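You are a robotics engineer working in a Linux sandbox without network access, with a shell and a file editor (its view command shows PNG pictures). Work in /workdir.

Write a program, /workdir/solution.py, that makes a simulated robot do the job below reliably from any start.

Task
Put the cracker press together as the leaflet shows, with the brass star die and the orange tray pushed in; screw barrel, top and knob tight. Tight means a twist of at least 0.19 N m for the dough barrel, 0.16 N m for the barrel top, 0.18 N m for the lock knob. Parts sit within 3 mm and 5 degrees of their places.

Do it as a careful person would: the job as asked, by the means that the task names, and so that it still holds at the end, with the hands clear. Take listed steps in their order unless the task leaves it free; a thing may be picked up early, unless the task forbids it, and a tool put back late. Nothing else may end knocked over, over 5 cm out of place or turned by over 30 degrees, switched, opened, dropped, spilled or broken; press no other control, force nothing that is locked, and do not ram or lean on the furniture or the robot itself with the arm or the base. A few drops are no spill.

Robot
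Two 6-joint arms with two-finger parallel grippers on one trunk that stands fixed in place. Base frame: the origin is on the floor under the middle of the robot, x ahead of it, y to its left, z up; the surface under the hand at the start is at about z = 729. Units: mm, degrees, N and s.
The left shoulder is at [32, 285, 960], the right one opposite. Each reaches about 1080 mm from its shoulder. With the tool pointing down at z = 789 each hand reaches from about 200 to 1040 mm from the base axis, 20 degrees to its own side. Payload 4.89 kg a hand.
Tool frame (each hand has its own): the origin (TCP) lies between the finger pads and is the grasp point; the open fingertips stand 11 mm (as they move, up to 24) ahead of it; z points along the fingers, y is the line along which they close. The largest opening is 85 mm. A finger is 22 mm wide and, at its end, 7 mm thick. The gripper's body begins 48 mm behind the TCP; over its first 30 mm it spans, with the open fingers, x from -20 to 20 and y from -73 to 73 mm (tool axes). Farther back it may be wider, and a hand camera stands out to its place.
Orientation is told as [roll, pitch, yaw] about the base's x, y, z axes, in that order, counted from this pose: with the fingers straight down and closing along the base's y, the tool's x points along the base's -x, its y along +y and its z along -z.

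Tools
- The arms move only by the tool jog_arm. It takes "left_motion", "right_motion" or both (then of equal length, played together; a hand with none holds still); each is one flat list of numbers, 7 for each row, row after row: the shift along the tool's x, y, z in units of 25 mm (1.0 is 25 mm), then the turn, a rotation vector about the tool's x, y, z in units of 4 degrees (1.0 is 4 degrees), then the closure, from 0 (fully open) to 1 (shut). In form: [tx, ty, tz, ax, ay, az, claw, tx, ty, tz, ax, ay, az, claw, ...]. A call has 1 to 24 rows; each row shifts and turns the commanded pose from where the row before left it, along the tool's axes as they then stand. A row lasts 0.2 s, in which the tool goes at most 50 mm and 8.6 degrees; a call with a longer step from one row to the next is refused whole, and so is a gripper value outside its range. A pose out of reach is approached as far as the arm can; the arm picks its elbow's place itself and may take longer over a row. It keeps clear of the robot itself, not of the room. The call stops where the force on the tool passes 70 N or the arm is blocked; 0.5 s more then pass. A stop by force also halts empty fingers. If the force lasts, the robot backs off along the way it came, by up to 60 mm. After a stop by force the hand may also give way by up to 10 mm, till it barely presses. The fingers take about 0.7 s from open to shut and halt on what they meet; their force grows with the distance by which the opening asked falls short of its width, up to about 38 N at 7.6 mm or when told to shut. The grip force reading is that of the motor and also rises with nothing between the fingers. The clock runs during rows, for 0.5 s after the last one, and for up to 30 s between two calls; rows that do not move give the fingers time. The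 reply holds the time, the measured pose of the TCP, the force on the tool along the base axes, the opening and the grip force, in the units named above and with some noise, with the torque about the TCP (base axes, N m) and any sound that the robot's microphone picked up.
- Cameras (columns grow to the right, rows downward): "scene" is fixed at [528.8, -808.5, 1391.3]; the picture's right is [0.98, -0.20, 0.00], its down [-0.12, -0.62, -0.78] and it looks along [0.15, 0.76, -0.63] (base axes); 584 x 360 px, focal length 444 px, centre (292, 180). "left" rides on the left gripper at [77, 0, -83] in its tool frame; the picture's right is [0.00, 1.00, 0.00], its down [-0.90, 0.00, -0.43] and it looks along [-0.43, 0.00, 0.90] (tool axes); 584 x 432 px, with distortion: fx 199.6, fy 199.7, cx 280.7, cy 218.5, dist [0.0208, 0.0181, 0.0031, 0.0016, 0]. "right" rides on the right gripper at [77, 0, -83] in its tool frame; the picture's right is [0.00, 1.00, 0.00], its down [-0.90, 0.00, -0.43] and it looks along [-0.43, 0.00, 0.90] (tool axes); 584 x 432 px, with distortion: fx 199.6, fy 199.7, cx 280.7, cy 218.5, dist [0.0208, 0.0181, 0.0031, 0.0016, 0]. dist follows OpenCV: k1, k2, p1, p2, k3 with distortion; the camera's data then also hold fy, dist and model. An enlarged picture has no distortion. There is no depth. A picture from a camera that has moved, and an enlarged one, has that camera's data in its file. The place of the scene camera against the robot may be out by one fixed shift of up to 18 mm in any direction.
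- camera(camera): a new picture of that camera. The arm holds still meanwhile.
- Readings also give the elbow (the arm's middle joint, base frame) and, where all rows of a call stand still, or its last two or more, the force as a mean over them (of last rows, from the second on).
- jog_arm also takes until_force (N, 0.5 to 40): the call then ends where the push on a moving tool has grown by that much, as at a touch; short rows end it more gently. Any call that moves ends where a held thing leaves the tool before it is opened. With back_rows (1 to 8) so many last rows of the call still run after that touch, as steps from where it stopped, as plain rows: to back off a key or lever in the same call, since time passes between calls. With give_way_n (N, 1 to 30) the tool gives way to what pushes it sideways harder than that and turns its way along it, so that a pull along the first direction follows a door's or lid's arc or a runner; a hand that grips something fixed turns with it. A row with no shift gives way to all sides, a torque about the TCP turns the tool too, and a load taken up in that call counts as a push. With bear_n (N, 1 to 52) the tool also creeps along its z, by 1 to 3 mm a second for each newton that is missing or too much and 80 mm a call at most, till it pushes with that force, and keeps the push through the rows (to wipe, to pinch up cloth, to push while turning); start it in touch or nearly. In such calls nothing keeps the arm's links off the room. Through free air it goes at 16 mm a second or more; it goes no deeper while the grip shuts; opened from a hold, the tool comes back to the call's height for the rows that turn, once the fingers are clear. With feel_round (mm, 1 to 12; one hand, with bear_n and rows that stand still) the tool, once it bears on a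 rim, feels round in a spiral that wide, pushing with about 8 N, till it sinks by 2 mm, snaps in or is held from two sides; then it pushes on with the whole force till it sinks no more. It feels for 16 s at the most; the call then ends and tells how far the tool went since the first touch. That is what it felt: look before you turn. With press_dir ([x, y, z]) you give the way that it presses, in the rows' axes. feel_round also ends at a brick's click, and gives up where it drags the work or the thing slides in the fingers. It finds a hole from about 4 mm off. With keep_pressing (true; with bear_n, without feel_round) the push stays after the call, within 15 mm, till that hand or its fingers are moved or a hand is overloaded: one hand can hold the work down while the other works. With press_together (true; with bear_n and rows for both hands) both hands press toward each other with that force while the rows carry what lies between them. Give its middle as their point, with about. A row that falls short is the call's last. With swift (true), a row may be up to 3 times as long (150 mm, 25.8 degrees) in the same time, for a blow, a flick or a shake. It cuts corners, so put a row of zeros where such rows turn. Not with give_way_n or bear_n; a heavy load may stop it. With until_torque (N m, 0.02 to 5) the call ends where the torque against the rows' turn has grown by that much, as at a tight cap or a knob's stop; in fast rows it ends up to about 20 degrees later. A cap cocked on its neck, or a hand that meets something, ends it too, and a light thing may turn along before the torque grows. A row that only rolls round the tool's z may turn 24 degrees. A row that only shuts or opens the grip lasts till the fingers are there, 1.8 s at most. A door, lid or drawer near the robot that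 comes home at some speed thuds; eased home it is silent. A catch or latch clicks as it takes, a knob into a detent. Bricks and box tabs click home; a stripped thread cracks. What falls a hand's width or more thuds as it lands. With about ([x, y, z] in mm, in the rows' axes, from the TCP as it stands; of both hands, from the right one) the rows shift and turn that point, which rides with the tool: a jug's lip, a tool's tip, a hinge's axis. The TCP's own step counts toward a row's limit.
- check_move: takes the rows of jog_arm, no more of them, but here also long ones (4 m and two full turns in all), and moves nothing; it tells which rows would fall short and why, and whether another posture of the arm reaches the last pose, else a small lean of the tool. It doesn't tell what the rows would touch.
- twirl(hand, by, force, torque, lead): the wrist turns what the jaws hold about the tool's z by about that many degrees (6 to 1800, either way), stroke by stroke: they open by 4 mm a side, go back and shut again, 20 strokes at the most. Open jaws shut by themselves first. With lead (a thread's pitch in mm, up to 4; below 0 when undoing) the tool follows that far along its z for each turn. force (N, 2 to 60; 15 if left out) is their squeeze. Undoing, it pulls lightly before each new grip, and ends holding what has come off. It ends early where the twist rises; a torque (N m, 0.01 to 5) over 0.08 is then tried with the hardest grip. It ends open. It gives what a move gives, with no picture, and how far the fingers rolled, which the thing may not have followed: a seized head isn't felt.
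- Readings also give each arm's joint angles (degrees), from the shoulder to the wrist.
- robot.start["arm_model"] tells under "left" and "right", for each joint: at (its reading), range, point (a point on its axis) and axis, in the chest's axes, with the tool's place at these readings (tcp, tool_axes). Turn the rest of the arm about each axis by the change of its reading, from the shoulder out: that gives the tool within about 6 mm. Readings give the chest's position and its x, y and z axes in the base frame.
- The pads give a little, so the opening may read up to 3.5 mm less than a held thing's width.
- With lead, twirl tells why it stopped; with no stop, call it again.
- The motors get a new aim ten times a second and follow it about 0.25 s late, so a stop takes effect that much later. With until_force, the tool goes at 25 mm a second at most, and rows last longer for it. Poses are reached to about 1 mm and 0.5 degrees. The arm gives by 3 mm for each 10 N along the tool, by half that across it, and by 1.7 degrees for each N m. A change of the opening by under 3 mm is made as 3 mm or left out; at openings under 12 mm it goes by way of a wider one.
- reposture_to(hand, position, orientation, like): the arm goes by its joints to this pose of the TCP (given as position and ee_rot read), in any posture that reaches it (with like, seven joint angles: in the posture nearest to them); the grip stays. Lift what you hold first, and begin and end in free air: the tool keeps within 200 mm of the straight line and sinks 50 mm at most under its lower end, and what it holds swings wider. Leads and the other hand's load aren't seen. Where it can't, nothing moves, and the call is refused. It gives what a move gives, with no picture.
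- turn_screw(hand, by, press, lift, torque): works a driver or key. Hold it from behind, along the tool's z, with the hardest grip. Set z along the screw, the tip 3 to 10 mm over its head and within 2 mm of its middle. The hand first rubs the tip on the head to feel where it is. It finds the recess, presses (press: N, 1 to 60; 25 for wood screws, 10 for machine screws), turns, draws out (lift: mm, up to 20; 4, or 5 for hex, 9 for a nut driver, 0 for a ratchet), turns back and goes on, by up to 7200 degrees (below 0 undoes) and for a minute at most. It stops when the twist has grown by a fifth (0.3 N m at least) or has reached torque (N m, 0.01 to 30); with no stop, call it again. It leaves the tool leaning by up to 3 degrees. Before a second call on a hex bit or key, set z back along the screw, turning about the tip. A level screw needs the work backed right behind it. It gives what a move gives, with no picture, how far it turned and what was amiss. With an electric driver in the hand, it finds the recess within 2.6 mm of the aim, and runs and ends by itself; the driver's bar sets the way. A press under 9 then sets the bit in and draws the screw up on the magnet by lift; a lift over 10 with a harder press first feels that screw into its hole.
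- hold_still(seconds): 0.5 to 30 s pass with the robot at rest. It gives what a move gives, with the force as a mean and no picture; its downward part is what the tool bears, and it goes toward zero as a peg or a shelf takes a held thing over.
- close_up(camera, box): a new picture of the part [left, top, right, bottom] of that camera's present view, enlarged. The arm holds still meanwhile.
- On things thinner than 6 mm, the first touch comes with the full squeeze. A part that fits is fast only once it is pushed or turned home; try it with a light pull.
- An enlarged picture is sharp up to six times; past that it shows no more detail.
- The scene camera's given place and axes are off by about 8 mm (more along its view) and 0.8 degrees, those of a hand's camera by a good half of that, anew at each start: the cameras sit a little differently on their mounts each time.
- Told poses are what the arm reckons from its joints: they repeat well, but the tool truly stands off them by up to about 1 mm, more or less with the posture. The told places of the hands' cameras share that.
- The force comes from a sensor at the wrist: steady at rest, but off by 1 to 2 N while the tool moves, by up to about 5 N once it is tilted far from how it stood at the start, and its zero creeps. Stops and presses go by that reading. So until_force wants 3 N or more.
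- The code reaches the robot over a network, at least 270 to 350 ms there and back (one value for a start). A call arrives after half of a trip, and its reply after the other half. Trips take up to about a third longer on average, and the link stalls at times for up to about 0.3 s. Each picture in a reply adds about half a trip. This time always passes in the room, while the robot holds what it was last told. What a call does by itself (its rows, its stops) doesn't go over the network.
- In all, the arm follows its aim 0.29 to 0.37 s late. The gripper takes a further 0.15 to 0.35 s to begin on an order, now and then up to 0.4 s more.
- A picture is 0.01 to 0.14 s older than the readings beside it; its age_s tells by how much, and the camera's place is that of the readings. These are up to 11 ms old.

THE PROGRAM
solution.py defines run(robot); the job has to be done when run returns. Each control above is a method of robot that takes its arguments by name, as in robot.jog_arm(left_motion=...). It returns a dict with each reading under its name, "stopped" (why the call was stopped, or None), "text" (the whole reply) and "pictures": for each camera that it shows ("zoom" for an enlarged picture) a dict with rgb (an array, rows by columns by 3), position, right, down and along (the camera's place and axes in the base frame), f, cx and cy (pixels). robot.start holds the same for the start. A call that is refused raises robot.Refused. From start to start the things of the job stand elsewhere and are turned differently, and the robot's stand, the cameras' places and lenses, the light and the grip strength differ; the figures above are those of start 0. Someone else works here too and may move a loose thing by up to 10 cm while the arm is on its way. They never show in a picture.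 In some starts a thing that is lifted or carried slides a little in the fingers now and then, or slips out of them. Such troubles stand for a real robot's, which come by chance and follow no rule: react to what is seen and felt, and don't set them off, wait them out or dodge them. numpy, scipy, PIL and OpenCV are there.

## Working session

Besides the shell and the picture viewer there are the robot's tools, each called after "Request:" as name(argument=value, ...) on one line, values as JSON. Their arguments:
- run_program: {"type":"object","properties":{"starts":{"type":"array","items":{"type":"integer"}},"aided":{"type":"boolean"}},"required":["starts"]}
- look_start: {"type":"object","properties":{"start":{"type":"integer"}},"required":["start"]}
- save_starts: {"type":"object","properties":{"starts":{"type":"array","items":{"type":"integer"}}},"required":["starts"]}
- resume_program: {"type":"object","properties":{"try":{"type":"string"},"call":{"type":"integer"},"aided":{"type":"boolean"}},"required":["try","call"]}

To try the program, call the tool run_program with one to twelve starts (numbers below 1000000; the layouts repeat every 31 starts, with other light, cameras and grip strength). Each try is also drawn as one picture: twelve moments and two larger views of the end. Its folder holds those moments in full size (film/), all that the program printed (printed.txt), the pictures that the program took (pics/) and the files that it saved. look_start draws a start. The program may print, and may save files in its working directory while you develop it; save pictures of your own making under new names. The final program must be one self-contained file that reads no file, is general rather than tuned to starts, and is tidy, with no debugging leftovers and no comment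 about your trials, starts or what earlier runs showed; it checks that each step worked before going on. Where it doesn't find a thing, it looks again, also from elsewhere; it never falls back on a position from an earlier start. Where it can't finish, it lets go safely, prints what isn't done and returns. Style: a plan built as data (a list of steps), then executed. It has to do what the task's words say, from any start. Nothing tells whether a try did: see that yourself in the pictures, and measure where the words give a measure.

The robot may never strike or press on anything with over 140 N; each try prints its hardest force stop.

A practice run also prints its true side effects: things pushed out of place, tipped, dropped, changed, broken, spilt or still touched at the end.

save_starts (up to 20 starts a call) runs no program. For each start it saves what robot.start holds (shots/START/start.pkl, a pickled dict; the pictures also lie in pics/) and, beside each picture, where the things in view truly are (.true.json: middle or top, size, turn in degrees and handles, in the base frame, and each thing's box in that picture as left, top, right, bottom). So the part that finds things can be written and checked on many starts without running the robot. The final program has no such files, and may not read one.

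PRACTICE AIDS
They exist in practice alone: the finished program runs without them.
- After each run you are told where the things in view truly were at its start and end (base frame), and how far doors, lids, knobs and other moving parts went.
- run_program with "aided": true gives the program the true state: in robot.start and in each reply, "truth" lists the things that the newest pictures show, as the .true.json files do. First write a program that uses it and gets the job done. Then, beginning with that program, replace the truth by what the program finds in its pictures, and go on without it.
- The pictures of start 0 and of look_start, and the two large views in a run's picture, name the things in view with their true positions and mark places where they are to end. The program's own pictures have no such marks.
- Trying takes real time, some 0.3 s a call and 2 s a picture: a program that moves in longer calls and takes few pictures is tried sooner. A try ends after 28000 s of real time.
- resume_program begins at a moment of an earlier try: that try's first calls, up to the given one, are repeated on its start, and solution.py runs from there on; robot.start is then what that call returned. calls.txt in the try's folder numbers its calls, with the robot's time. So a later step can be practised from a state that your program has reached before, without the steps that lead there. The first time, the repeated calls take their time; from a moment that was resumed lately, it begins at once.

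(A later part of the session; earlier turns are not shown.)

View /workdir/tmp/a.png

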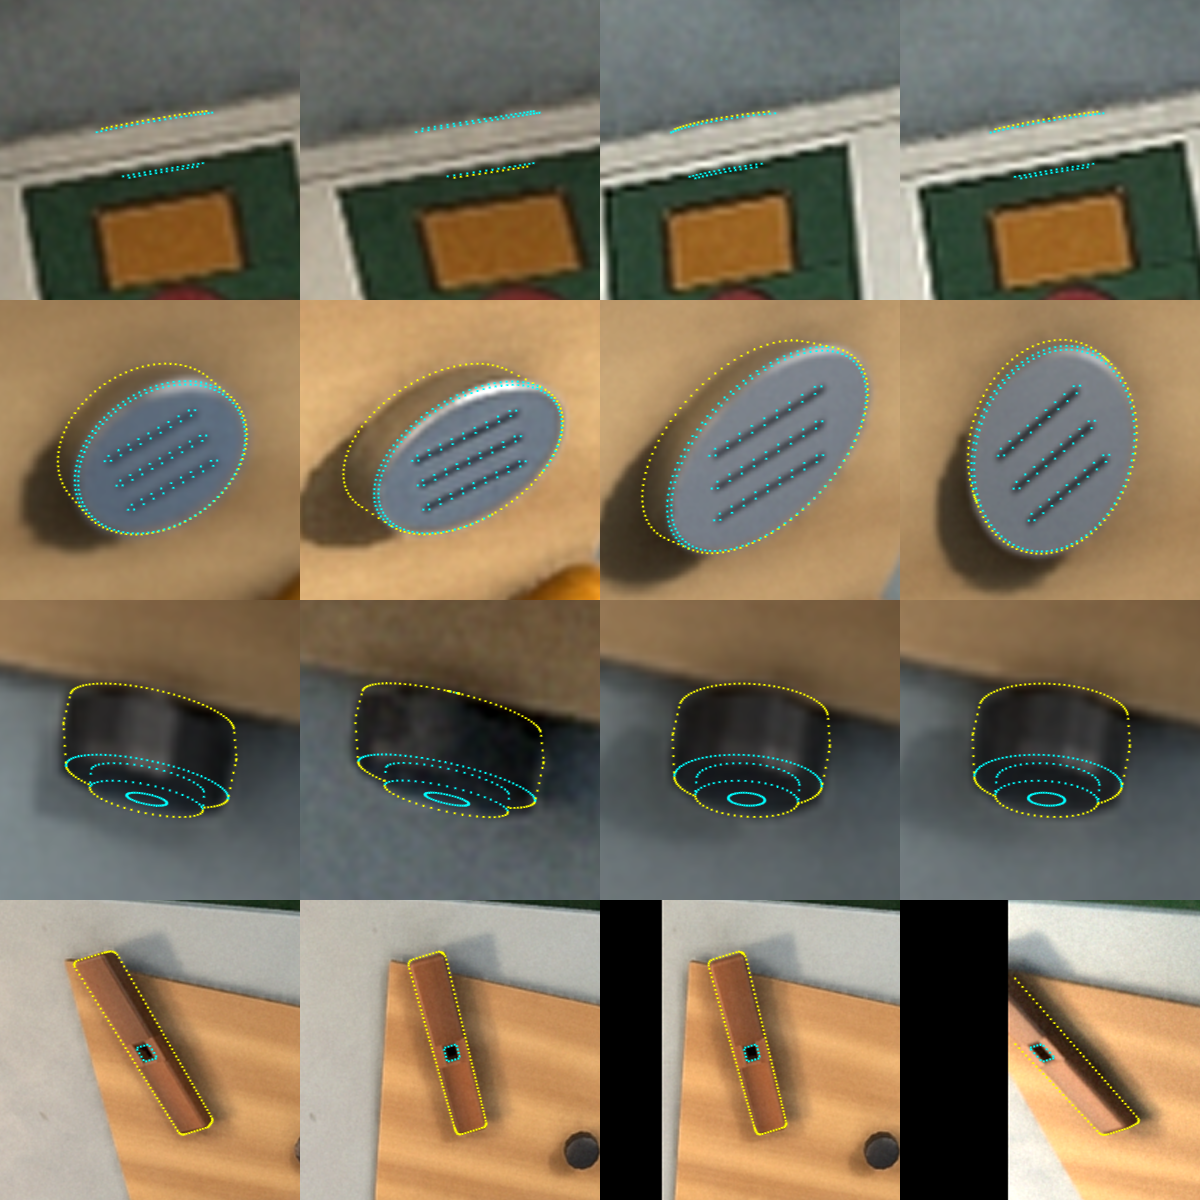

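```bash
cd /workdir && grep -n "1.6 \* colour" src/05_vision.py; cat dev/lib0.py dev/e8.py dev/e9.py dev/e10.py dev/e11.py; ls runs/019_start14 runs/018_start14; cut -c1-230 runs/019_start14/printed.txt | tail -50
```

```text
186:    return pose, edges * min(1, 0.2 + 1.6 * colour) * min(1, 0.3 + 1.8 * shares.max(initial=0))
import time, pickle
import numpy as np, cv2
from scipy.spatial.transform import Rotation as Rot
R0=np.diag([-1.,1,-1])
def unit(v): v=np.asarray(v,float); return v/np.linalg.norm(v)
def rot(axis,deg): return Rot.from_rotvec(unit(axis)*np.radians(deg)).as_matrix()
X,Y,Z=np.eye(3)
def down(yaw): return rot(Z,yaw)@R0
CAMP=np.array([77.,0,-83]); CAMR=np.array([[0,1,0],[-.9026,0,-.4305],[-.4305,0,.9026]]).T
class Bot:
    def __init__(s,robot):
        s.r=robot; s.last=robot.start; s.claw={h:max(0,1-robot.start[h+'_width']/85) for h in('left','right')}; s.log=[]
    def pose(s,h):
        return np.array(s.last[h+'_position']),Rot.from_euler('xyz',s.last[h+'_ee_rot'],degrees=True).as_matrix()@R0
    def call(s,name,**k):
        r=getattr(s.r,name)(**k)
        if 'left_position' in r: s.last=r
        return r
    def show(s,h,tag=''):
        r=s.last
        extra=[l for l in r['text'].split('\n') if not l.startswith(('left_','right_','chest','clock','left joints','right joints'))]
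        print(tag,r['clock'],r[h+'_position'],r[h+'_ee_rot'],'F',r[h+'_ft_force'],'T',r[h+'_torque'],'w',r[h+'_width'],r[h+'_grasp_force'],[e.replace('the force on the tool changed by as much as was asked; the commanded pose now lies on the row'+chr(39)+'s line, as far along as the tool got','TOUCH') for e in extra] or '')
    def move(s,h,p,R=None,step=35,ang=7,**k):
        p0,Ra=s.pose(h); R=Ra if R is None else R
        rv=Rot.from_matrix(Ra.T@R).as_rotvec(degrees=True); d=np.asarray(p)-p0
        n=int(max(1,np.ceil(np.linalg.norm(d)/step),np.ceil(np.linalg.norm(rv)/ang)))
        rows=[];Rc=Ra
        for i in range(n):
            rows.append([*(Rc.T@d/n/25),*(rv/n/4),s.claw[h]]); Rc=Rc@Rot.from_rotvec(rv/n,degrees=True).as_matrix()
        for i in range(0,n,24):
            r=s.call('jog_arm',**{h+'_motion':[float(x) for row in rows[i:i+24] for x in row]},**k)
            if r['stopped']: break
        return r
    def rows(s,h,rows,**k):
        return s.call('jog_arm',**{h+'_motion':[float(x) for row in rows for x in [*(np.array(row[:3])/25),*(np.array(row[3:6])/4),s.claw[h]]]},**k)
    def grip(s,h,w):
        s.claw[h]=float(np.clip(1-w/85,0,1)); return s.rows(h,[[0]*6])
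    def viewpose(s,target,dist,R,off=12):
        a=np.radians(off); d=CAMR@np.array([0,-np.sin(a),np.cos(a)])
        return np.asarray(target)-R@(CAMP+d*dist)
    def zoom(s,h,target,z):
        p,R=s.pose(h); c=CAMR.T@(R.T@(np.asarray(target)-p)-CAMP)
        u=280.7+199.6*c[0]/c[2]; v=218.5+199.6*c[1]/c[2]
        w,hh=292/z,216/z
        u=np.clip(u,w,584-w); v=np.clip(v,hh,432-hh)
        r=s.call('close_up',camera=h,box=[int(u-w),int(v-hh),int(u+w),int(v+hh)])
        s.log.append(dict(h=h,pic=dict(r['pictures']['zoom']),p=p,R=R,truth=r.get('truth'),q=s.last[h+'_joint angles'],w=s.last[h+'_width']))
        return r
    def save(s): pickle.dump(s.log,open('log.pkl','wb'))
def T(r,name): return next(t for t in r['truth'] if t['name']==name)
def tip(w): return 11+54*(np.sqrt(1-((w/2-5)/57.15)**2)-0.755)
def peek(b,target,z=5,names=()):
    pc=b.scene
    q=np.array([pc['right'],pc['down'],pc['along']])@(np.array(target)-pc['position'])
    u=pc['cx']+pc['f']*q[0]/q[2]; v=pc['cy']+pc['f']*q[1]/q[2]; w,h=292/z,180/z
    u=np.clip(u,w,584-w); v=np.clip(v,h,360-h)
    r=b.call('close_up',camera='scene',box=[int(u-w),int(v-h),int(u+w),int(v+h)])
    tell(r,names)
def tell(r,names):
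    for t in r['truth']:
        if any(n in t['name'] for n in names): print('    ',t['name'],t['centre'],t.get('yaw'),t.get('tilt'),t.get('foot_top_z'),{k:v for k,v in t.items() if k not in('name','centre','yaw','tilt','foot_top_z','size')} or '')
def mk(robot):
    b=Bot(robot); b.scene=robot.camera(camera='scene')['pictures']['scene']; return b
def run(robot):
    b=mk(robot); h='right'; b.show(h)
    o=np.array([744.4,-34.3,735.6]); N=['dough','stand','plunger','barrel top']
    b.rows(h,[[0,0,-25,0,0,0]]*3); b.move(h,[600,-400,1000],down(0))
    h='left'; c=np.array([808.7,167.3,743.6]); g=np.array([0,0,105+24]); R=down(8)
    b.move(h,c+g+[0,0,120],R); b.grip(h,35); b.move(h,c+g+[0,0,40],R); b.move(h,c+g,R,until_force=5); b.grip(h,0); b.show(h,'plunger')
    b.move(h,c+g+[0,0,10],R,step=3);b.move(h,c+g+[0,0,190],R,step=15); b.call('hold_still',seconds=1); b.show(h); R=down(-14.5)
    b.move(h,o+g+[0,0,198],R,step=15); r=b.zoom(h,b.pose(h)[0]-[0,0,50],2.5); tell(r,N); b.show(h)
    b.move(h,o+g+[0,0,170],R,step=2,until_force=4); b.show(h)
    b.move(h,o+g+[0,0,90],R,step=4,until_force=4); b.show(h);print(b.pose(h)[0]-g-o); r=b.zoom(h,b.pose(h)[0]-[0,0,50],2.5); tell(r,N)
    b.rows(h,[[0]*6]*12,bear_n=15); b.show(h);print(b.pose(h)[0]-g-o)
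    b.rows(h,[[0,0,0,0,0,2]]*5,until_torque=.2); b.show(h); r=b.zoom(h,b.pose(h)[0]-[0,0,50],2.5); tell(r,N)
    b.move(h,b.pose(h)[0],R); b.show(h)
    b.grip(h,35); b.rows(h,[[0,0,-25,0,0,0]]*3); r=b.zoom(h,o+[0,0,200],4); tell(r,N); b.move(h,[450,450,1050],down(0))
    h='right'; c=np.array([758,-322.4,743.6]); g=np.array([0,0,2.5+tip(54)]); R=down(140)
    b.move(h,c+g+[0,0,120],R); b.grip(h,75); b.move(h,c+g+[0,0,30],R); b.move(h,c+g,R,until_force=5); b.grip(h,0); b.show(h,'top')
    b.move(h,c+g+[0,0,10],R,step=3);b.move(h,c+g+[0,0,240],R,step=15); b.move(h,o+g+[0,0,248],R,step=15); r=b.zoom(h,b.pose(h)[0]-[0,0,30],2.5); tell(r,N); b.show(h)
    b.move(h,o+g+[0,0,160],R,step=3,until_force=4); b.show(h);print(b.pose(h)[0]-g-o); peek(b,o+[0,0,180],5,N)
    for i in range(3):
        b.rows(h,[[0,0,0,0,0,15]]*6,bear_n=4,until_torque=0.2); b.show(h); peek(b,o+[0,0,180],5,N)
    r=b.call('twirl',hand=h,by=900,force=30,torque=0.25,lead=2); b.show(h); peek(b,o+[0,0,180],5,N)
def run(robot):
    b=mk(robot); h='right'; b.call('hold_still',seconds=.5)
    o=np.array([744.4,-34.3,735.6]); N=['knob','plunger']
    b.rows(h,[[0,0,-25,0,0,0]]*4)
    r=b.zoom(h,o+[0,0,200],4); yaw=(T(r,'plunger')['yaw']+45)%90-45
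    def pick(name,w,y=None):
      for i in range(3):
        r=b.call('camera',camera='scene'); t=T(r,name) if any(x['name']==name for x in r['truth']) else T(b.zoom(h,o,1),name)
        c=np.array([*t['centre'][:2],t['foot_top_z'][0]-.4]); g=np.array([0,0,3+tip(w)]); R=down(y or t['yaw']%180)
        b.move(h,c+g+[0,0,270],R); b.grip(h,45); b.move(h,c+g+[0,0,30],R); b.move(h,c+g,R,until_force=5); b.grip(h,0)
        b.move(h,c+g+[0,0,10],R,step=3);b.move(h,c+g+[0,0,250],R,step=15); b.show(h,name)
        if b.last[h+'_width']>10: return g
    g=pick('plunger handle',24)
    R=down(yaw); b.move(h,o+g+[0,0,245],R,step=15); b.call('hold_still',seconds=.5)
    b.move(h,o+g+[0,0,195],R,step=2,until_force=4); print(b.pose(h)[0]-g-o)
    b.rows(h,[[0]*6]*6,bear_n=8)
    if (b.pose(h)[0]-g-o)[2]>212:
        b.rows(h,[[0]*6]*6,bear_n=8,feel_round=3); b.show(h);print(b.pose(h)[0]-g-o)
    b.grip(h,45); b.rows(h,[[0,0,-25,0,0,0]]*3)
    g=pick('lock knob',27,140); R=down(140)
    b.move(h,o+g+[0,0,248],R,step=15); b.call('hold_still',seconds=.5); b.show(h)
    b.move(h,o+g+[0,0,215],R,step=2,until_force=4); b.show(h);print(b.pose(h)[0]-g-o)
    L='left'; RL=down(yaw)@rot(Y,-60); d=rot(Z,yaw)@X
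    p=o+[0,0,213]-d*42-RL[:,2]*tip(24)
    b.grip(L,45); b.move(L,[500,200,1050],RL); b.move(L,p-RL[:,2]*60,RL); b.move(L,p,RL,until_force=5); b.grip(L,0); b.show(L); peek(b,o+[0,0,200],3,N)
    for i in range(3):
        b.rows(h,[[0,0,0,0,0,22.5]]*4,bear_n=4,until_torque=0.2); b.show(h)
    r=b.zoom(h,b.pose(h)[0]-[0,0,30],2.5); tell(r,N)
    for i in range(4):
        r=b.call('twirl',hand=h,by=1800,force=30,torque=0.3,lead=1); b.show(h); b.show(L); peek(b,o+[0,0,180],5,N)
        if r['stopped']: break
def run(robot):
    b=mk(robot); h='right'; L='left'; b.claw[L]=1; b.call('hold_still',seconds=.5)
    o=np.array([744.4,-34.3,735.6]); names=('plunger','plunger handle','lock knob')
    def rep(tag=''):
        r=b.zoom(h,b.pose(h)[0]-[0,0,30],1.5); print(tag,b.last[h+'_ee_rot'][2],b.last[h+'_torque'][2],b.last[h+'_ft_force'][2],b.last[h+'_position'][2],[(t['yaw']) for t in r['truth'] if t['name'] in names])
    def steps(n,step,**k):
        for i in range(n):
            r=b.rows(h,[[0,0,0,0,0,step/2]]*2+[[0]*6]*2,**k); rep()
    def spin(a):
        p,R=b.pose(L); Q=rot(Z,a); b.move(L,o+Q@(p-o),Q@R,step=2,ang=1); rep('spin')
    b.move(h,o+[0,0,248.5],down(60)); b.grip(L,28); b.grip(h,0)
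    steps(3,-15); spin(-9)
    steps(5,10)
    b.grip(h,40); b.call('hold_still',seconds=2); b.grip(h,0); rep('regrip knob'); steps(4,5)
    b.grip(h,40); b.grip(L,34); b.call('hold_still',seconds=2); b.grip(L,28); b.grip(h,0); rep('let both go'); steps(8,8)
def run(robot):
    b=mk(robot); h='left'
    t=T(robot.start,'press stand'); h='left'
    for dz in (150,100,70,60,60,60,60):
        yaw=t['yaw']; o=np.array([*t['centre'][:2],t['foot_top_z'][0]])+rot(Z,yaw)@[0,20,0]
        R=down(yaw)@rot(Y,-30); p=o+[0,0,80]
        b.move(h,p-R[:,2]*dz,R); r=b.zoom(h,o,1.5); t=T(r,'press stand'); print(dz,t['centre'])
    b.move(h,p,R,until_force=6); b.call('hold_still',seconds=.5); b.show(h); b.grip(h,0); b.show(h)
    for i in range(8):
        b.move(h,b.pose(h)[0]+[0,0,3]); b.show(h)
    r=b.zoom(h,o,1.5); tell(r,['stand'])
    for i in range(5):
        b.move(h,b.pose(h)[0]+[-20,0,0],step=4); b.show(h)
    r=b.zoom(h,o,1.5); tell(r,['stand'])
    for i in range(4):
        b.move(h,b.pose(h)[0],rot(Z,-10)@b.pose(h)[1],ang=2); b.show(h)
    b.move(h,b.pose(h)[0]-[0,0,24],step=2); b.show(h); b.grip(h,85); b.rows(h,[[0,0,-25,0,0,0]]*4)
    r=b.zoom(h,o,1.5); tell(r,['stand'])
runs/018_start14:
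calls.txt
film
film.png
pics
printed.txt
solution.py

runs/019_start14:
calls.txt
film
film.png
pics
printed.txt
solution.py
 74.9 -0.04 0.9 983.9 [-111.0, 167.0, -140.0]
 89.9 -0.08 1.0 984.0 [-110.0, 167.0, -132.0]
 104.8 -0.01 0.1 984.0 [-108.0, 167.0, -118.0]
spin 104.7 -0.01 0.7 984.0 [-108.0, 158.0, -118.0]
 95.1 0.07 0.7 984.0 [-114.0, 153.0, -128.0]
 85.0 0.14 0.5 984.0 [-115.0, 152.0, -138.0]
 75.2 0.24 1.2 984.2 [-116.0, 151.0, -148.0]
 65.4 0.25 1.6 983.9 [-117.0, 150.0, -152.0]
 55.3 0.19 1.3 983.9 [-116.0, 150.0, -152.0]
regrip knob 54.8 -0.01 1.1 984.0 [-114.0, 153.0, -150.0]
 50.3 0.09 0.3 984.0 [-115.0, 152.0, -154.0]
 45.2 0.08 1.1 984.0 [-115.0, 152.0, -159.0]
 40.3 0.09 0.6 983.9 [-115.0, 152.0, -164.0]
 35.3 0.08 0.2 983.9 [-115.0, 152.0, -169.0]
let both go 34.7 -0.02 0.6 984.0 [-114.0, 153.0, -168.0]
 27.0 0.12 0.3 983.9 [-116.0, 151.0, -176.0]
 19.3 0.13 0.7 984.0 [-116.0, 151.0, -177.0]
 11.1 0.14 1.4 984.1 [-116.0, 151.0, 175.0]
 3.3 0.15 0.6 984.0 [-116.0, 151.0, 167.0]
 -4.9 0.17 0.8 984.1 [-116.0, 151.0, 159.0]
 -12.6 0.21 1.4 984.0 [-117.0, 151.0, 152.0]
 -20.7 0.21 1.0 984.1 [-117.0, 151.0, 144.0]
 -28.8 0.23 0.6 984.0 [-117.0, 150.0, 137.0]
```

```bash
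cd /workdir && for r in 016 017 018; do echo == $r; sed -n '/^def run/,$p' runs/${r}_start14/solution.py | cut -c1-260; cut -c1-200 runs/${r}_start14/printed.txt | head -48; done
```

```text
== 016
def run(robot):
    b=mk(robot); h='right'; L='left'; b.claw[L]=1; b.call('hold_still',seconds=.5)
    o=np.array([744.4,-34.3,735.6])
    def steps(n,step,names=('plunger','plunger handle','lock knob')):
        for i in range(n):
            r=b.rows(h,[[0,0,0,0,0,step/2]]*2+[[0]*6]*2); t=r[h+'_torque'][2]; snd=[l for l in r['text'].split('\n') if 'sound' in l or 'crack' in l]
            r=b.zoom(h,b.pose(h)[0]-[0,0,30],1.5); print(b.last[h+'_ee_rot'][2],t,b.last[L+'_torque'][2],b.last[h+'_width'],[(t['yaw']) for t in r['truth'] if t['name'] in names],snd or '')
    b.move(h,o+[0,0,247.5],down(100)); b.grip(h,0); b.show(h)
    steps(12,3); print('loosen'); steps(10,-3); print('again'); steps(30,4)
 644.4 [744.4, -34.7, 983.1] [0.0, 0.0, 100.0] F [-0.8, 0.6, 2.0] T [-0.17, 0.22, 0.02] w 27.2 24.1 
97.4 0.31 -0.01 27.2 [-114.0, 163.0, -155.0] 
94.4 0.32 -0.01 27.6 [-115.0, 163.0, -156.0] 
91.3 0.21 0.09 27.6 [-115.0, 163.0, -156.0] 
88.2 0.2 0.1 28.0 [-115.0, 163.0, -156.0] 
85.1 0.21 0.13 28.0 [-114.0, 163.0, -157.0] 
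82.3 0.17 0.14 28.0 [-114.0, 163.0, -157.0] 
79.3 0.06 0.21 28.0 [-114.0, 163.0, -157.0] 
76.3 0.08 0.18 27.6 [-114.0, 163.0, -157.0] 
73.2 0.04 0.22 27.6 [-114.0, 163.0, -157.0] 
70.2 0.05 0.23 27.2 [-114.0, 163.0, -157.0] 
67.4 0.23 0.05 27.2 [-114.0, 163.0, -157.0] 
64.3 0.26 0.05 27.2 [-115.0, 163.0, -158.0] 
loosen
66.6 -0.16 0.34 27.2 [-114.0, 164.0, -157.0] 
69.3 -0.21 0.38 27.2 [-114.0, 164.0, -156.0] 
72.4 -0.32 0.49 27.2 [-113.0, 165.0, -155.0] 
75.3 -0.32 0.48 27.2 [-113.0, 165.0, -153.0] 
78.4 -0.27 0.4 27.2 [-113.0, 165.0, -150.0] 
81.6 -0.18 0.36 27.2 [-113.0, 165.0, -147.0] 
84.3 -0.18 0.33 27.2 [-113.0, 165.0, -144.0] 
87.5 -0.19 0.34 27.2 [-113.0, 165.0, -141.0] 
90.7 -0.14 0.37 27.2 [-113.0, 165.0, -138.0] 
93.7 -0.09 0.28 27.2 [-113.0, 165.0, -135.0] 
again
90.1 0.14 0.11 27.2 [-113.0, 164.0, -136.0] 
86.4 0.16 0.12 27.2 [-114.0, 164.0, -139.0] 
82.1 0.21 0.03 27.2 [-114.0, 164.0, -143.0] 
78.4 0.28 -0.01 27.2 [-114.0, 163.0, -146.0] 
74.2 0.16 0.11 27.2 [-114.0, 163.0, -149.0] 
70.3 0.27 0.06 27.2 [-115.0, 163.0, -152.0] 
66.5 0.3 0.08 27.6 [-115.0, 163.0, -155.0] 
62.4 0.23 0.12 27.6 [-115.0, 163.0, -155.0] 
58.3 0.23 0.12 28.0 [-115.0, 163.0, -155.0] 
54.1 0.15 0.15 28.0 [-115.0, 163.0, -155.0] 
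50.1 0.11 0.22 28.0 [-114.0, 163.0, -156.0] 
46.2 0.09 0.22 27.6 [-114.0, 163.0, -155.0] 
42.1 0.06 0.22 27.2 [-114.0, 163.0, -155.0] 
38.3 0.18 0.12 27.2 [-114.0, 163.0, -156.0] 
34.6 0.3 0.01 27.6 [-115.0, 163.0, -156.0] 
30.2 0.24 0.09 27.6 [-115.0, 163.0, -157.0] 
26.2 0.18 0.14 28.0 [-115.0, 163.0, -157.0] 
22.1 0.17 0.07 28.0 [-115.0, 163.0, -157.0] 
18.3 0.15 0.13 28.0 [-114.0, 163.0, -157.0] 
14.1 0.1 0.15 27.6 [-114.0, 163.0, -157.0] 
9.9 0.11 0.22 27.2 [-114.0, 163.0, -157.0] 
6.2 0.23 0.07 27.2 [-115.0, 163.0, -158.0] 
2.5 0.33 0.02 27.6 [-115.0, 163.0, -158.0] 
== 017
def run(robot):
    b=mk(robot); h='right'; L='left'; b.claw[L]=1; b.call('hold_still',seconds=.5)
    o=np.array([744.4,-34.3,735.6])
    def steps(n,step,names=('plunger','plunger handle','lock knob')):
        for i in range(n):
            r=b.rows(h,[[0,0,0,0,0,step/2]]*2+[[0]*6]*2); t=r[h+'_torque'][2]; snd=[l for l in r['text'].split('\n') if 'sound' in l or 'crack' in l]
            r=b.zoom(h,b.pose(h)[0]-[0,0,30],1.5); print(b.last[h+'_ee_rot'][2],t,b.last[L+'_torque'][2],b.last[h+'_width'],[(t['yaw']) for t in r['truth'] if t['name'] in names],snd or '')
    b.move(h,o+[0,0,247.5],down(100)); b.zoom(L,o+[0,0,213],6); b.grip(L,29); b.call('hold_still',seconds=2); b.zoom(L,o+[0,0,213],6); b.grip(h,0); b.show(h); b.show(L)
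    steps(40,5)
 649.6 [744.6, -34.7, 983.1] [0.0, 0.0, 99.9] F [0.2, 1.1, 1.2] T [-0.14, 0.02, -0.01] w 27.2 23.4 
 649.6 [684.4, -17.1, 960.4] [-0.1, -60.0, -16.0] F [-0.2, -2.2, 0.6] T [0.21, 0.03, 0.26] w 29.2 0.1 
95.2 0.08 0.24 27.2 [-117.0, 160.0, -159.0] 
90.2 0.09 0.26 27.2 [-118.0, 160.0, -164.0] 
85.0 0.1 0.26 27.2 [-118.0, 160.0, -169.0] 
80.1 0.1 0.22 27.2 [-118.0, 160.0, -174.0] 
75.1 0.1 0.28 27.2 [-118.0, 160.0, -179.0] 
70.2 0.14 0.28 27.2 [-118.0, 160.0, 176.0] 
65.2 0.14 0.26 27.2 [-118.0, 160.0, 171.0] 
60.2 0.14 0.29 27.2 [-118.0, 160.0, 166.0] 
55.2 0.16 0.3 27.2 [-119.0, 160.0, 161.0] 
50.0 0.19 0.28 27.2 [-119.0, 160.0, 156.0] 
45.3 0.18 0.3 27.2 [-119.0, 159.0, 151.0] 
40.2 0.18 0.3 27.2 [-119.0, 159.0, 146.0] 
35.3 0.19 0.28 27.2 [-119.0, 159.0, 141.0] 
30.1 0.22 0.25 27.2 [-119.0, 159.0, 136.0] 
25.2 0.22 0.29 27.2 [-119.0, 159.0, 131.0] 
20.3 0.25 0.29 27.2 [-120.0, 159.0, 126.0] 
15.4 0.27 0.27 27.2 [-120.0, 159.0, 122.0] 
10.3 0.26 0.3 27.2 [-120.0, 159.0, 117.0] 
5.6 0.27 0.28 27.2 [-120.0, 159.0, 112.0] 
0.4 0.27 0.25 27.2 [-120.0, 158.0, 107.0] 
-4.5 0.3 0.3 27.2 [-121.0, 158.0, 103.0] 
-9.7 0.3 0.3 27.2 [-121.0, 158.0, 98.0] 
-14.5 0.33 0.3 27.2 [-121.0, 158.0, 93.0] 
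-19.5 0.32 0.31 27.2 [-121.0, 158.0, 88.0] 
-24.5 0.36 0.3 27.6 [-121.0, 158.0, 84.0] 
-29.7 0.26 0.27 27.6 [-120.0, 159.0, 84.0] 
-34.7 0.24 0.28 28.0 [-120.0, 159.0, 85.0] 
-40.0 0.15 0.31 28.0 [-119.0, 160.0, 85.0] 
-45.0 0.04 0.21 27.6 [-118.0, 161.0, 86.0] 
-49.8 0.17 0.26 27.2 [-119.0, 160.0, 84.0] 
-54.6 0.29 0.29 27.2 [-121.0, 158.0, 82.0] 
-59.8 0.29 0.23 27.6 [-121.0, 158.0, 82.0] 
-64.6 0.25 0.23 28.0 [-121.0, 158.0, 82.0] 
-69.5 0.21 0.25 28.0 [-120.0, 159.0, 82.0] 
-74.9 0.11 0.25 27.6 [-120.0, 160.0, 83.0] 
-79.9 0.08 0.24 27.2 [-119.0, 160.0, 83.0] 
-84.6 0.23 0.27 27.2 [-121.0, 158.0, 81.0] 
-89.5 0.34 0.22 27.6 [-122.0, 158.0, 80.0] 
-94.7 0.26 0.27 27.6 [-121.0, 158.0, 79.0] 
-99.7 0.21 0.25 28.0 [-121.0, 158.0, 79.0] 
== 018
def run(robot):
    b=mk(robot); h='right'; L='left'; b.claw[L]=1; b.call('hold_still',seconds=.5)
    o=np.array([744.4,-34.3,735.6]); names=('plunger','plunger handle','lock knob')
    def rep(tag=''):
        r=b.zoom(h,b.pose(h)[0]-[0,0,30],1.5); print(tag,b.last[h+'_ee_rot'][2],b.last[h+'_torque'][2],b.last[h+'_ft_force'][2],b.last[h+'_position'][2],[(t['yaw']) for t in r['truth'] if t['name'] in names])
    def steps(n,step,**k):
        for i in range(n):
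            r=b.rows(h,[[0,0,0,0,0,step/2]]*2+[[0]*6]*2,**k); rep()
    def spin(a):
        p,R=b.pose(L); Q=rot(Z,a); b.move(L,o+Q@(p-o),Q@R,step=2,ang=1); rep('spin')
    b.move(h,o+[0,0,248.5],down(60)); b.grip(L,28); b.grip(h,0)
    steps(3,-15); spin(-4); spin(-4); spin(-2)
    steps(14,10)
 74.9 -0.04 0.9 983.9 [-111.0, 167.0, -140.0]
 89.9 -0.08 1.0 984.0 [-110.0, 167.0, -132.0]
 104.8 -0.01 0.1 984.0 [-108.0, 167.0, -118.0]
spin 104.8 -0.01 0.5 984.0 [-108.0, 163.0, -118.0]
spin 104.8 -0.01 0.3 984.0 [-108.0, 159.0, -118.0]
spin 104.8 -0.02 0.2 984.0 [-108.0, 157.0, -118.0]
 94.9 0.06 0.4 984.0 [-115.0, 152.0, -128.0]
 85.4 0.13 0.7 984.0 [-116.0, 151.0, -138.0]
 75.4 0.23 0.5 984.0 [-117.0, 150.0, -148.0]
 65.7 0.29 1.0 983.9 [-118.0, 149.0, -154.0]
 55.2 0.21 1.0 984.0 [-117.0, 149.0, -154.0]
 45.0 0.06 0.8 984.0 [-116.0, 151.0, -153.0]
 35.4 0.32 0.8 984.1 [-119.0, 148.0, -157.0]
 25.5 0.25 0.7 984.0 [-118.0, 149.0, -157.0]
 15.3 0.12 0.8 984.0 [-117.0, 150.0, -157.0]
 5.4 0.27 0.7 984.0 [-118.0, 149.0, -158.0]
 -4.5 0.27 1.1 984.0 [-118.0, 149.0, -158.0]
 -14.9 0.12 1.3 983.8 [-116.0, 151.0, -157.0]
 -24.5 0.26 0.9 983.8 [-118.0, 149.0, -158.0]
 -34.5 0.27 1.3 983.7 [-118.0, 149.0, -158.0]
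```

```bash
cd /workdir && grep -il "click\|sound\|heard" runs/*/printed.txt; grep -ih "click\|sound\|heard" runs/*/printed.txt | cut -c1-300 | head; sed -n '/^def run/,$p' runs/006_start7/solution.py | cut -c1-220;  cut -c1-200 runs/006_start7/printed.txt | head -20;  sed -n '/^def run/,$p' runs/007_start14/solution.py | cut -c1-220; cut -c1-200 runs/007_start14/printed.txt | head -20; cut -c1-170 runs/022_start3/printed.txt | tail -24
```

```text
def run(robot):
    b=Bot(robot); h='right'
    b.move(h,[700,-150,950],down(0)); b.rows(h,[[0]*6]*2)
    p0,R0_=b.pose(h); cmd=np.zeros(6)
    def go(*rows):
        nonlocal cmd
        rows=[list(r)+[0]*(6-len(r)) for r in rows]
        b.rows(h,rows); cmd=cmd+np.sum(rows,0); p,R=b.pose(h)
        m=np.r_[R0_.T@(p-p0),Rot.from_matrix(R0_.T@R).as_rotvec(degrees=True)]
        print(str(rows[0]).ljust(28),len(rows),'got',m.round(1),'err',(m-cmd).round(1))
    for i in range(8): go([0.4,0,0])
    for i in range(8): go([-0.4,0,0])
    for i in range(5): go([0,0.4,0])
    for i in range(3): go([0,0,10]);go([0,0,-10])
    for i in range(3): go([10,0,0]);go([0,0,0]);go([-10,0,0]);go([0,0,0])
    for i in range(3): go([0,10,0],[0,0,0],[0,0,0]);go([0,-10,0],[0,0,0],[0,0,0])
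    for i in range(6): go([0.3,0,2])
    for i in range(6): go([-0.3,0,2])
    for i in range(6): go([0,0.3,-2])
    for i in range(4): go([0,0,-3],[0,0,3])
    for i in range(4): go([0.4,0,-3],[0,0,3])
    for w in (70,50,30,20,12,8,4,0,85):
        b.grip(h,w); b.show(h,str(w)); b.call('close_up',camera=h,box=[135,150,427,366])
    b.scene=robot.start['pictures']['scene']
    b.move('left',[450,500,1050],down(0))
    for yaw in (0,90):
        b.move(h,[700,-100,950],down(yaw+15)@rot(Y,0)); peek(b,[700,-100,1040],3)
[0.4, 0, 0, 0, 0, 0]         1 got [0. 0. 0. 0. 0. 0.] err [-0.4  0.   0.   0.   0.   0. ]
[0.4, 0, 0, 0, 0, 0]         1 got [ 1.1 -0.3  0.1  0.   0.   0. ] err [ 0.3 -0.3  0.1  0.   0.   0. ]
[0.4, 0, 0, 0, 0, 0]         1 got [ 1.6  0.8 -0.1  0.   0.   0. ] err [ 0.4  0.8 -0.1  0.   0.   0. ]
[0.4, 0, 0, 0, 0, 0]         1 got [ 1.6  0.8 -0.1  0.   0.   0. ] err [-0.   0.8 -0.1  0.   0.   0. ]
[0.4, 0, 0, 0, 0, 0]         1 got [ 2.2 -0.1 -0.3  0.   0.   0. ] err [ 0.2 -0.1 -0.3  0.   0.   0. ]
[0.4, 0, 0, 0, 0, 0]         1 got [ 2.2 -0.1 -0.2  0.   0.   0. ] err [-0.2 -0.1 -0.2  0.   0.   0. ]
[0.4, 0, 0, 0, 0, 0]         1 got [ 2.2 -0.1 -0.2  0.   0.   0. ] err [-0.6 -0.1 -0.2  0.   0.   0. ]
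[0.4, 0, 0, 0, 0, 0]         1 got [ 3.6  0.3 -0.1  0.   0.   0. ] err [ 0.4  0.3 -0.1  0.   0.   0. ]
[-0.4, 0, 0, 0, 0, 0]        1 got [ 3.6  0.3 -0.   0.   0.   0. ] err [ 0.8  0.3 -0.   0.   0.   0. ]
[-0.4, 0, 0, 0, 0, 0]        1 got [ 2.7  0.2 -0.1  0.   0.   0. ] err [ 0.3  0.2 -0.1  0.   0.   0. ]
[-0.4, 0, 0, 0, 0, 0]        1 got [ 2.7  0.3 -0.2  0.   0.   0. ] err [ 0.7  0.3 -0.2  0.   0.   0. ]
[-0.4, 0, 0, 0, 0, 0]        1 got [2.  0.7 0.1 0.  0.  0. ] err [0.4 0.7 0.1 0.  0.  0. ]
[-0.4, 0, 0, 0, 0, 0]        1 got [ 1.6 -0.2 -0.1  0.   0.   0. ] err [ 0.4 -0.2 -0.1  0.   0.   0. ]
[-0.4, 0, 0, 0, 0, 0]        1 got [ 1.7  0.  -0.2  0.   0.   0. ] err [ 0.9  0.  -0.2  0.   0.   0. ]
[-0.4, 0, 0, 0, 0, 0]        1 got [ 0.4  0.5 -0.1  0.   0.   0. ] err [-0.   0.5 -0.1  0.   0.   0. ]
[-0.4, 0, 0, 0, 0, 0]        1 got [ 0.4  0.4 -0.2  0.   0.   0. ] err [ 0.4  0.4 -0.2  0.   0.   0. ]
[0, 0.4, 0, 0, 0, 0]         1 got [ 0.4  0.5 -0.2  0.   0.   0. ] err [ 0.4  0.1 -0.2  0.   0.   0. ]
[0, 0.4, 0, 0, 0, 0]         1 got [-0.2  1.  -0.5  0.   0.   0. ] err [-0.2  0.2 -0.5  0.   0.   0. ]
[0, 0.4, 0, 0, 0, 0]         1 got [-0.2  1.  -0.5  0.   0.   0. ] err [-0.2 -0.2 -0.5  0.   0.   0. ]
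[0, 0.4, 0, 0, 0, 0]         1 got [ 0.3  2.  -0.3  0.   0.   0. ] err [ 0.3  0.4 -0.3  0.   0.   0. ]
def run(robot):
    b=mk(robot); h='right'
    b.move('left',[650,150,1000],down(0)); b.move('left',[600,150,1100],down(-60)@rot(Y,-60)); b.grip('left',85)
    for yaw in (30,120):
        b.move(h,[720,-80,1020],down(yaw)); b.zoom('left',[720,-80,1120],1.4)
    b.move('left',[450,450,1050],down(0))
    o=np.array([744.4,-34.3,735.6])
    a=rot(Z,98.75)@Y; c=np.array([848,-308.1,765]); R=down(8.75)@rot(Y,-45); p=c+a*0-R[:,2]*8
    b.move(h,p+[0,0,200],R); b.move(h,p+[0,0,50],R); b.move(h,p,R,until_force=6); b.show(h); b.grip(h,0); b.show(h,'barrel')
    b.move(h,p+[0,0,150],R); b.call('hold_still',seconds=1); b.show(h); r=b.zoom(h,b.pose(h)[0],1.3); tell(r,['dough'])
    R=down(159)@rot(Y,45); p=np.array([760,-190,743.6+50])-R[:,2]*8
    b.move(h,p+[0,0,150],down(80)); b.move(h,p+[0,0,150],R); b.move(h,p+[0,0,10],R); b.show(h); r=b.zoom(h,b.pose(h)[0],1.3); tell(r,['dough'])
    b.move(h,p+[0,0,-5],R,step=1.5,until_force=4); b.show(h); b.grip(h,70); b.rows(h,[[0,0,-30,0,0,0]]*3); r=b.zoom(h,p,1.5); tell(r,['dough'])
    c=np.array(T(r,'dough barrel')['centre']); g=np.array([0,0,100-30+tip(44)]); c[2]=743.6
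    R=down(100)
    b.move(h,c+g+[0,0,70],R); b.move(h,c+g,R,until_force=6); b.grip(h,0); b.show(h); b.move(h,c+g+[0,0,130],R); b.call('hold_still',seconds=1); b.show(h)
    b.move(h,o+g+[0,0,135],R); r=b.zoom(h,b.pose(h)[0]-[0,0,50],2); tell(r,['dough','stand','star']); b.show(h)
    b.move(h,o+g+[0,0,105],R); b.move(h,o+g+[0,0,70],R,step=1.5,until_force=5); b.show(h,'down'); print(b.pose(h)[0]-g-o); peek(b,o+[0,0,110],5,['dough','stand','star'])
    b.save()
 106.7 [842.5, -309.2, 770.3] [0.4, -44.8, 8.2] F [-1.2, 0.1, 0.0] T [-0.04, -0.11, -0.05] w 85.2 0.0 
barrel 109.3 [842.5, -309.1, 770.2] [0.5, -44.8, 8.2] F [-1.2, 0.3, 0.1] T [-0.05, -0.05, -0.06] w 43.2 23.9 
 113.2 [841.6, -309.1, 920.1] [0.0, -45.3, 8.5] F [-0.8, 0.2, -4.5] T [-0.04, -0.1, -0.06] w 43.2 24.0 
     dough barrel [846.0, -308.0, 915.0] 96.0 90 [882.0, 949.0] 
 122.7 [755.0, -187.6, 809.3] [0.0, 44.9, 158.8] F [-0.9, 1.8, -4.1] T [-0.21, -0.09, -0.12] w 43.2 23.5 
     dough barrel [759.0, -189.0, 804.0] -32.0 0 [754.0, 854.0] 
 126.1 [755.4, -187.7, 798.5] [0.0, 45.1, 158.9] F [-1.1, 1.7, -2.1] T [-0.25, -0.04, -0.17] w 43.2 24.0 ['stopped in row 11 (right hand): TOUCH']
     dough barrel [760.0, -189.0, 794.0] -32.0 0 [744.0, 844.0] 
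 139.5 [760.4, -189.2, 835.1] [-0.1, -0.1, 100.4] F [-0.5, -0.7, 0.0] T [0.08, -0.04, 0.0] w 44.0 23.7 
 142.9 [760.4, -189.3, 965.6] [0.1, 0.1, 100.0] F [-0.5, -0.1, 0.1] T [-0.01, -0.09, -0.03] w 0.0 19.6 
     press stand [749.0, -15.0, 782.0] 165.0 0 [736.0, 828.0] 
     star die [743.0, -34.0, 830.0] 3.0 0 [824.0, 837.0] 
     dough barrel [762.0, -189.0, 794.0] -29.0 0 [744.0, 844.0] 
 144.9 [743.9, -33.9, 962.2] [0.2, 0.2, 100.0] F [-0.1, 0.0, 0.1] T [-0.02, -0.02, 0.0] w 0.0 18.8 
down 152.3 [744.9, -34.2, 896.7] [-0.4, -0.1, 100.0] F [-0.7, 0.3, 0.7] T [-0.06, -0.11, 0.0] w 0.0 19.1 
[ 0.5         0.1        69.31439619]
     press stand [749.0, -15.0, 782.0] 165.0 0 [736.0, 828.0] 
     star die [743.0, -34.0, 830.0] 3.0 0 [824.0, 837.0] 
     dough barrel [762.0, -189.0, 794.0] -29.0 0 [744.0, 844.0] 
60 [828.0, 33.0, 786.0]
 17.4 [831.0, 52.7, 821.1] [0.3, -30.2, -8.9] F [0.3, -0.5, 0.0] T [0.08, 0.04, 0.0] w 85.2 0.1 
 19.7 [831.1, 52.8, 821.0] [0.3, -30.2, -8.9] F [0.7, 0.2, 0.3] T [-0.23, 0.15, -0.16] w 64.0 39.7 
 20.7 [831.1, 52.7, 821.1] [0.3, -29.8, -8.9] F [-2.2, 1.0, -4.7] T [-0.2, 0.27, -0.5] w 64.0 39.6 
 21.8 [831.2, 52.7, 821.3] [0.3, -29.5, -8.9] F [-2.3, -0.3, -11.3] T [0.39, 0.22, -0.07] w 64.0 39.3 
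 22.9 [832.3, 52.5, 823.8] [0.4, -29.5, -9.1] F [-1.3, -0.6, -18.2] T [0.21, 0.29, -0.1] w 64.0 39.3 
 24.3 [831.6, 52.5, 831.9] [0.5, -29.6, -9.1] F [0.1, -0.4, -18.1] T [0.27, 0.37, -0.07] w 64.0 39.8 
 26.2 [831.8, 52.4, 835.9] [0.7, -30.1, -9.3] F [-0.5, -1.0, -19.5] T [0.43, 0.19, 0.0] w 64.0 40.3 
 27.2 [832.1, 53.0, 838.4] [0.7, -30.2, -9.2] F [-0.2, 0.4, -20.2] T [0.23, 0.11, -0.07] w 64.0 39.4 
 28.3 [832.3, 52.8, 841.4] [0.7, -30.2, -9.2] F [0.0, -0.7, -20.5] T [0.39, 0.1, 0.0] w 64.0 39.6 
 29.5 [831.8, 52.2, 844.7] [0.7, -30.2, -9.2] F [0.6, -1.0, -20.9] T [0.39, 0.18, 0.0] w 64.0 39.7 
     press stand [834.0, 32.0, 805.0] -9.0 11 [745.0, 865.0] 
 31.8 [811.5, 53.0, 845.0] [0.5, -30.2, -9.1] F [0.0, -0.8, -20.7] T [0.4, 0.1, 0.02] w 64.0 39.5 
 33.7 [791.5, 52.7, 845.1] [0.5, -30.2, -9.1] F [0.5, -0.6, -20.3] T [0.37, 0.2, 0.0] w 64.0 39.6 
 35.6 [772.1, 52.7, 845.3] [0.5, -30.2, -9.1] F [0.7, -0.7, -20.3] T [0.38, 0.23, 0.0] w 64.0 39.6 
 37.5 [752.0, 52.7, 845.0] [0.5, -30.2, -9.1] F [0.3, -0.6, -20.5] T [0.37, 0.18, 0.0] w 64.0 39.7 
 39.4 [732.1, 52.6, 845.7] [0.5, -30.2, -9.1] F [0.4, -0.8, -20.1] T [0.41, 0.21, 0.01] w 64.0 40.1 
     press stand [734.0, 32.0, 806.0] -9.0 11 [746.0, 865.0] 
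 41.7 [732.2, 53.1, 845.4] [0.2, -30.2, -18.7] F [-0.2, -0.4, -20.9] T [0.37, 0.05, -0.01] w 64.0 39.7 
 43.6 [732.2, 52.5, 845.3] [0.2, -30.2, -28.7] F [0.2, -0.8, -21.4] T [0.41, 0.04, 0.01] w 64.0 40.0 
 45.5 [731.9, 53.0, 845.8] [0.3, -30.5, -38.9] F [0.5, -0.7, -21.1] T [0.41, 0.03, -0.02] w 64.0 39.4 
 47.6 [732.2, 53.0, 845.2] [0.3, -30.5, -49.0] F [0.4, -0.6, -21.0] T [0.43, -0.05, 0.01] w 64.0 40.0 
 50.9 [733.7, 51.2, 827.4] [-0.3, -31.0, -48.4] F [5.2, -4.4, -11.2] T [0.18, 0.09, -0.03] w 64.0 39.9 
     press stand [721.0, 36.0, 786.0] -48.0 0 [740.0, 832.0] 
```

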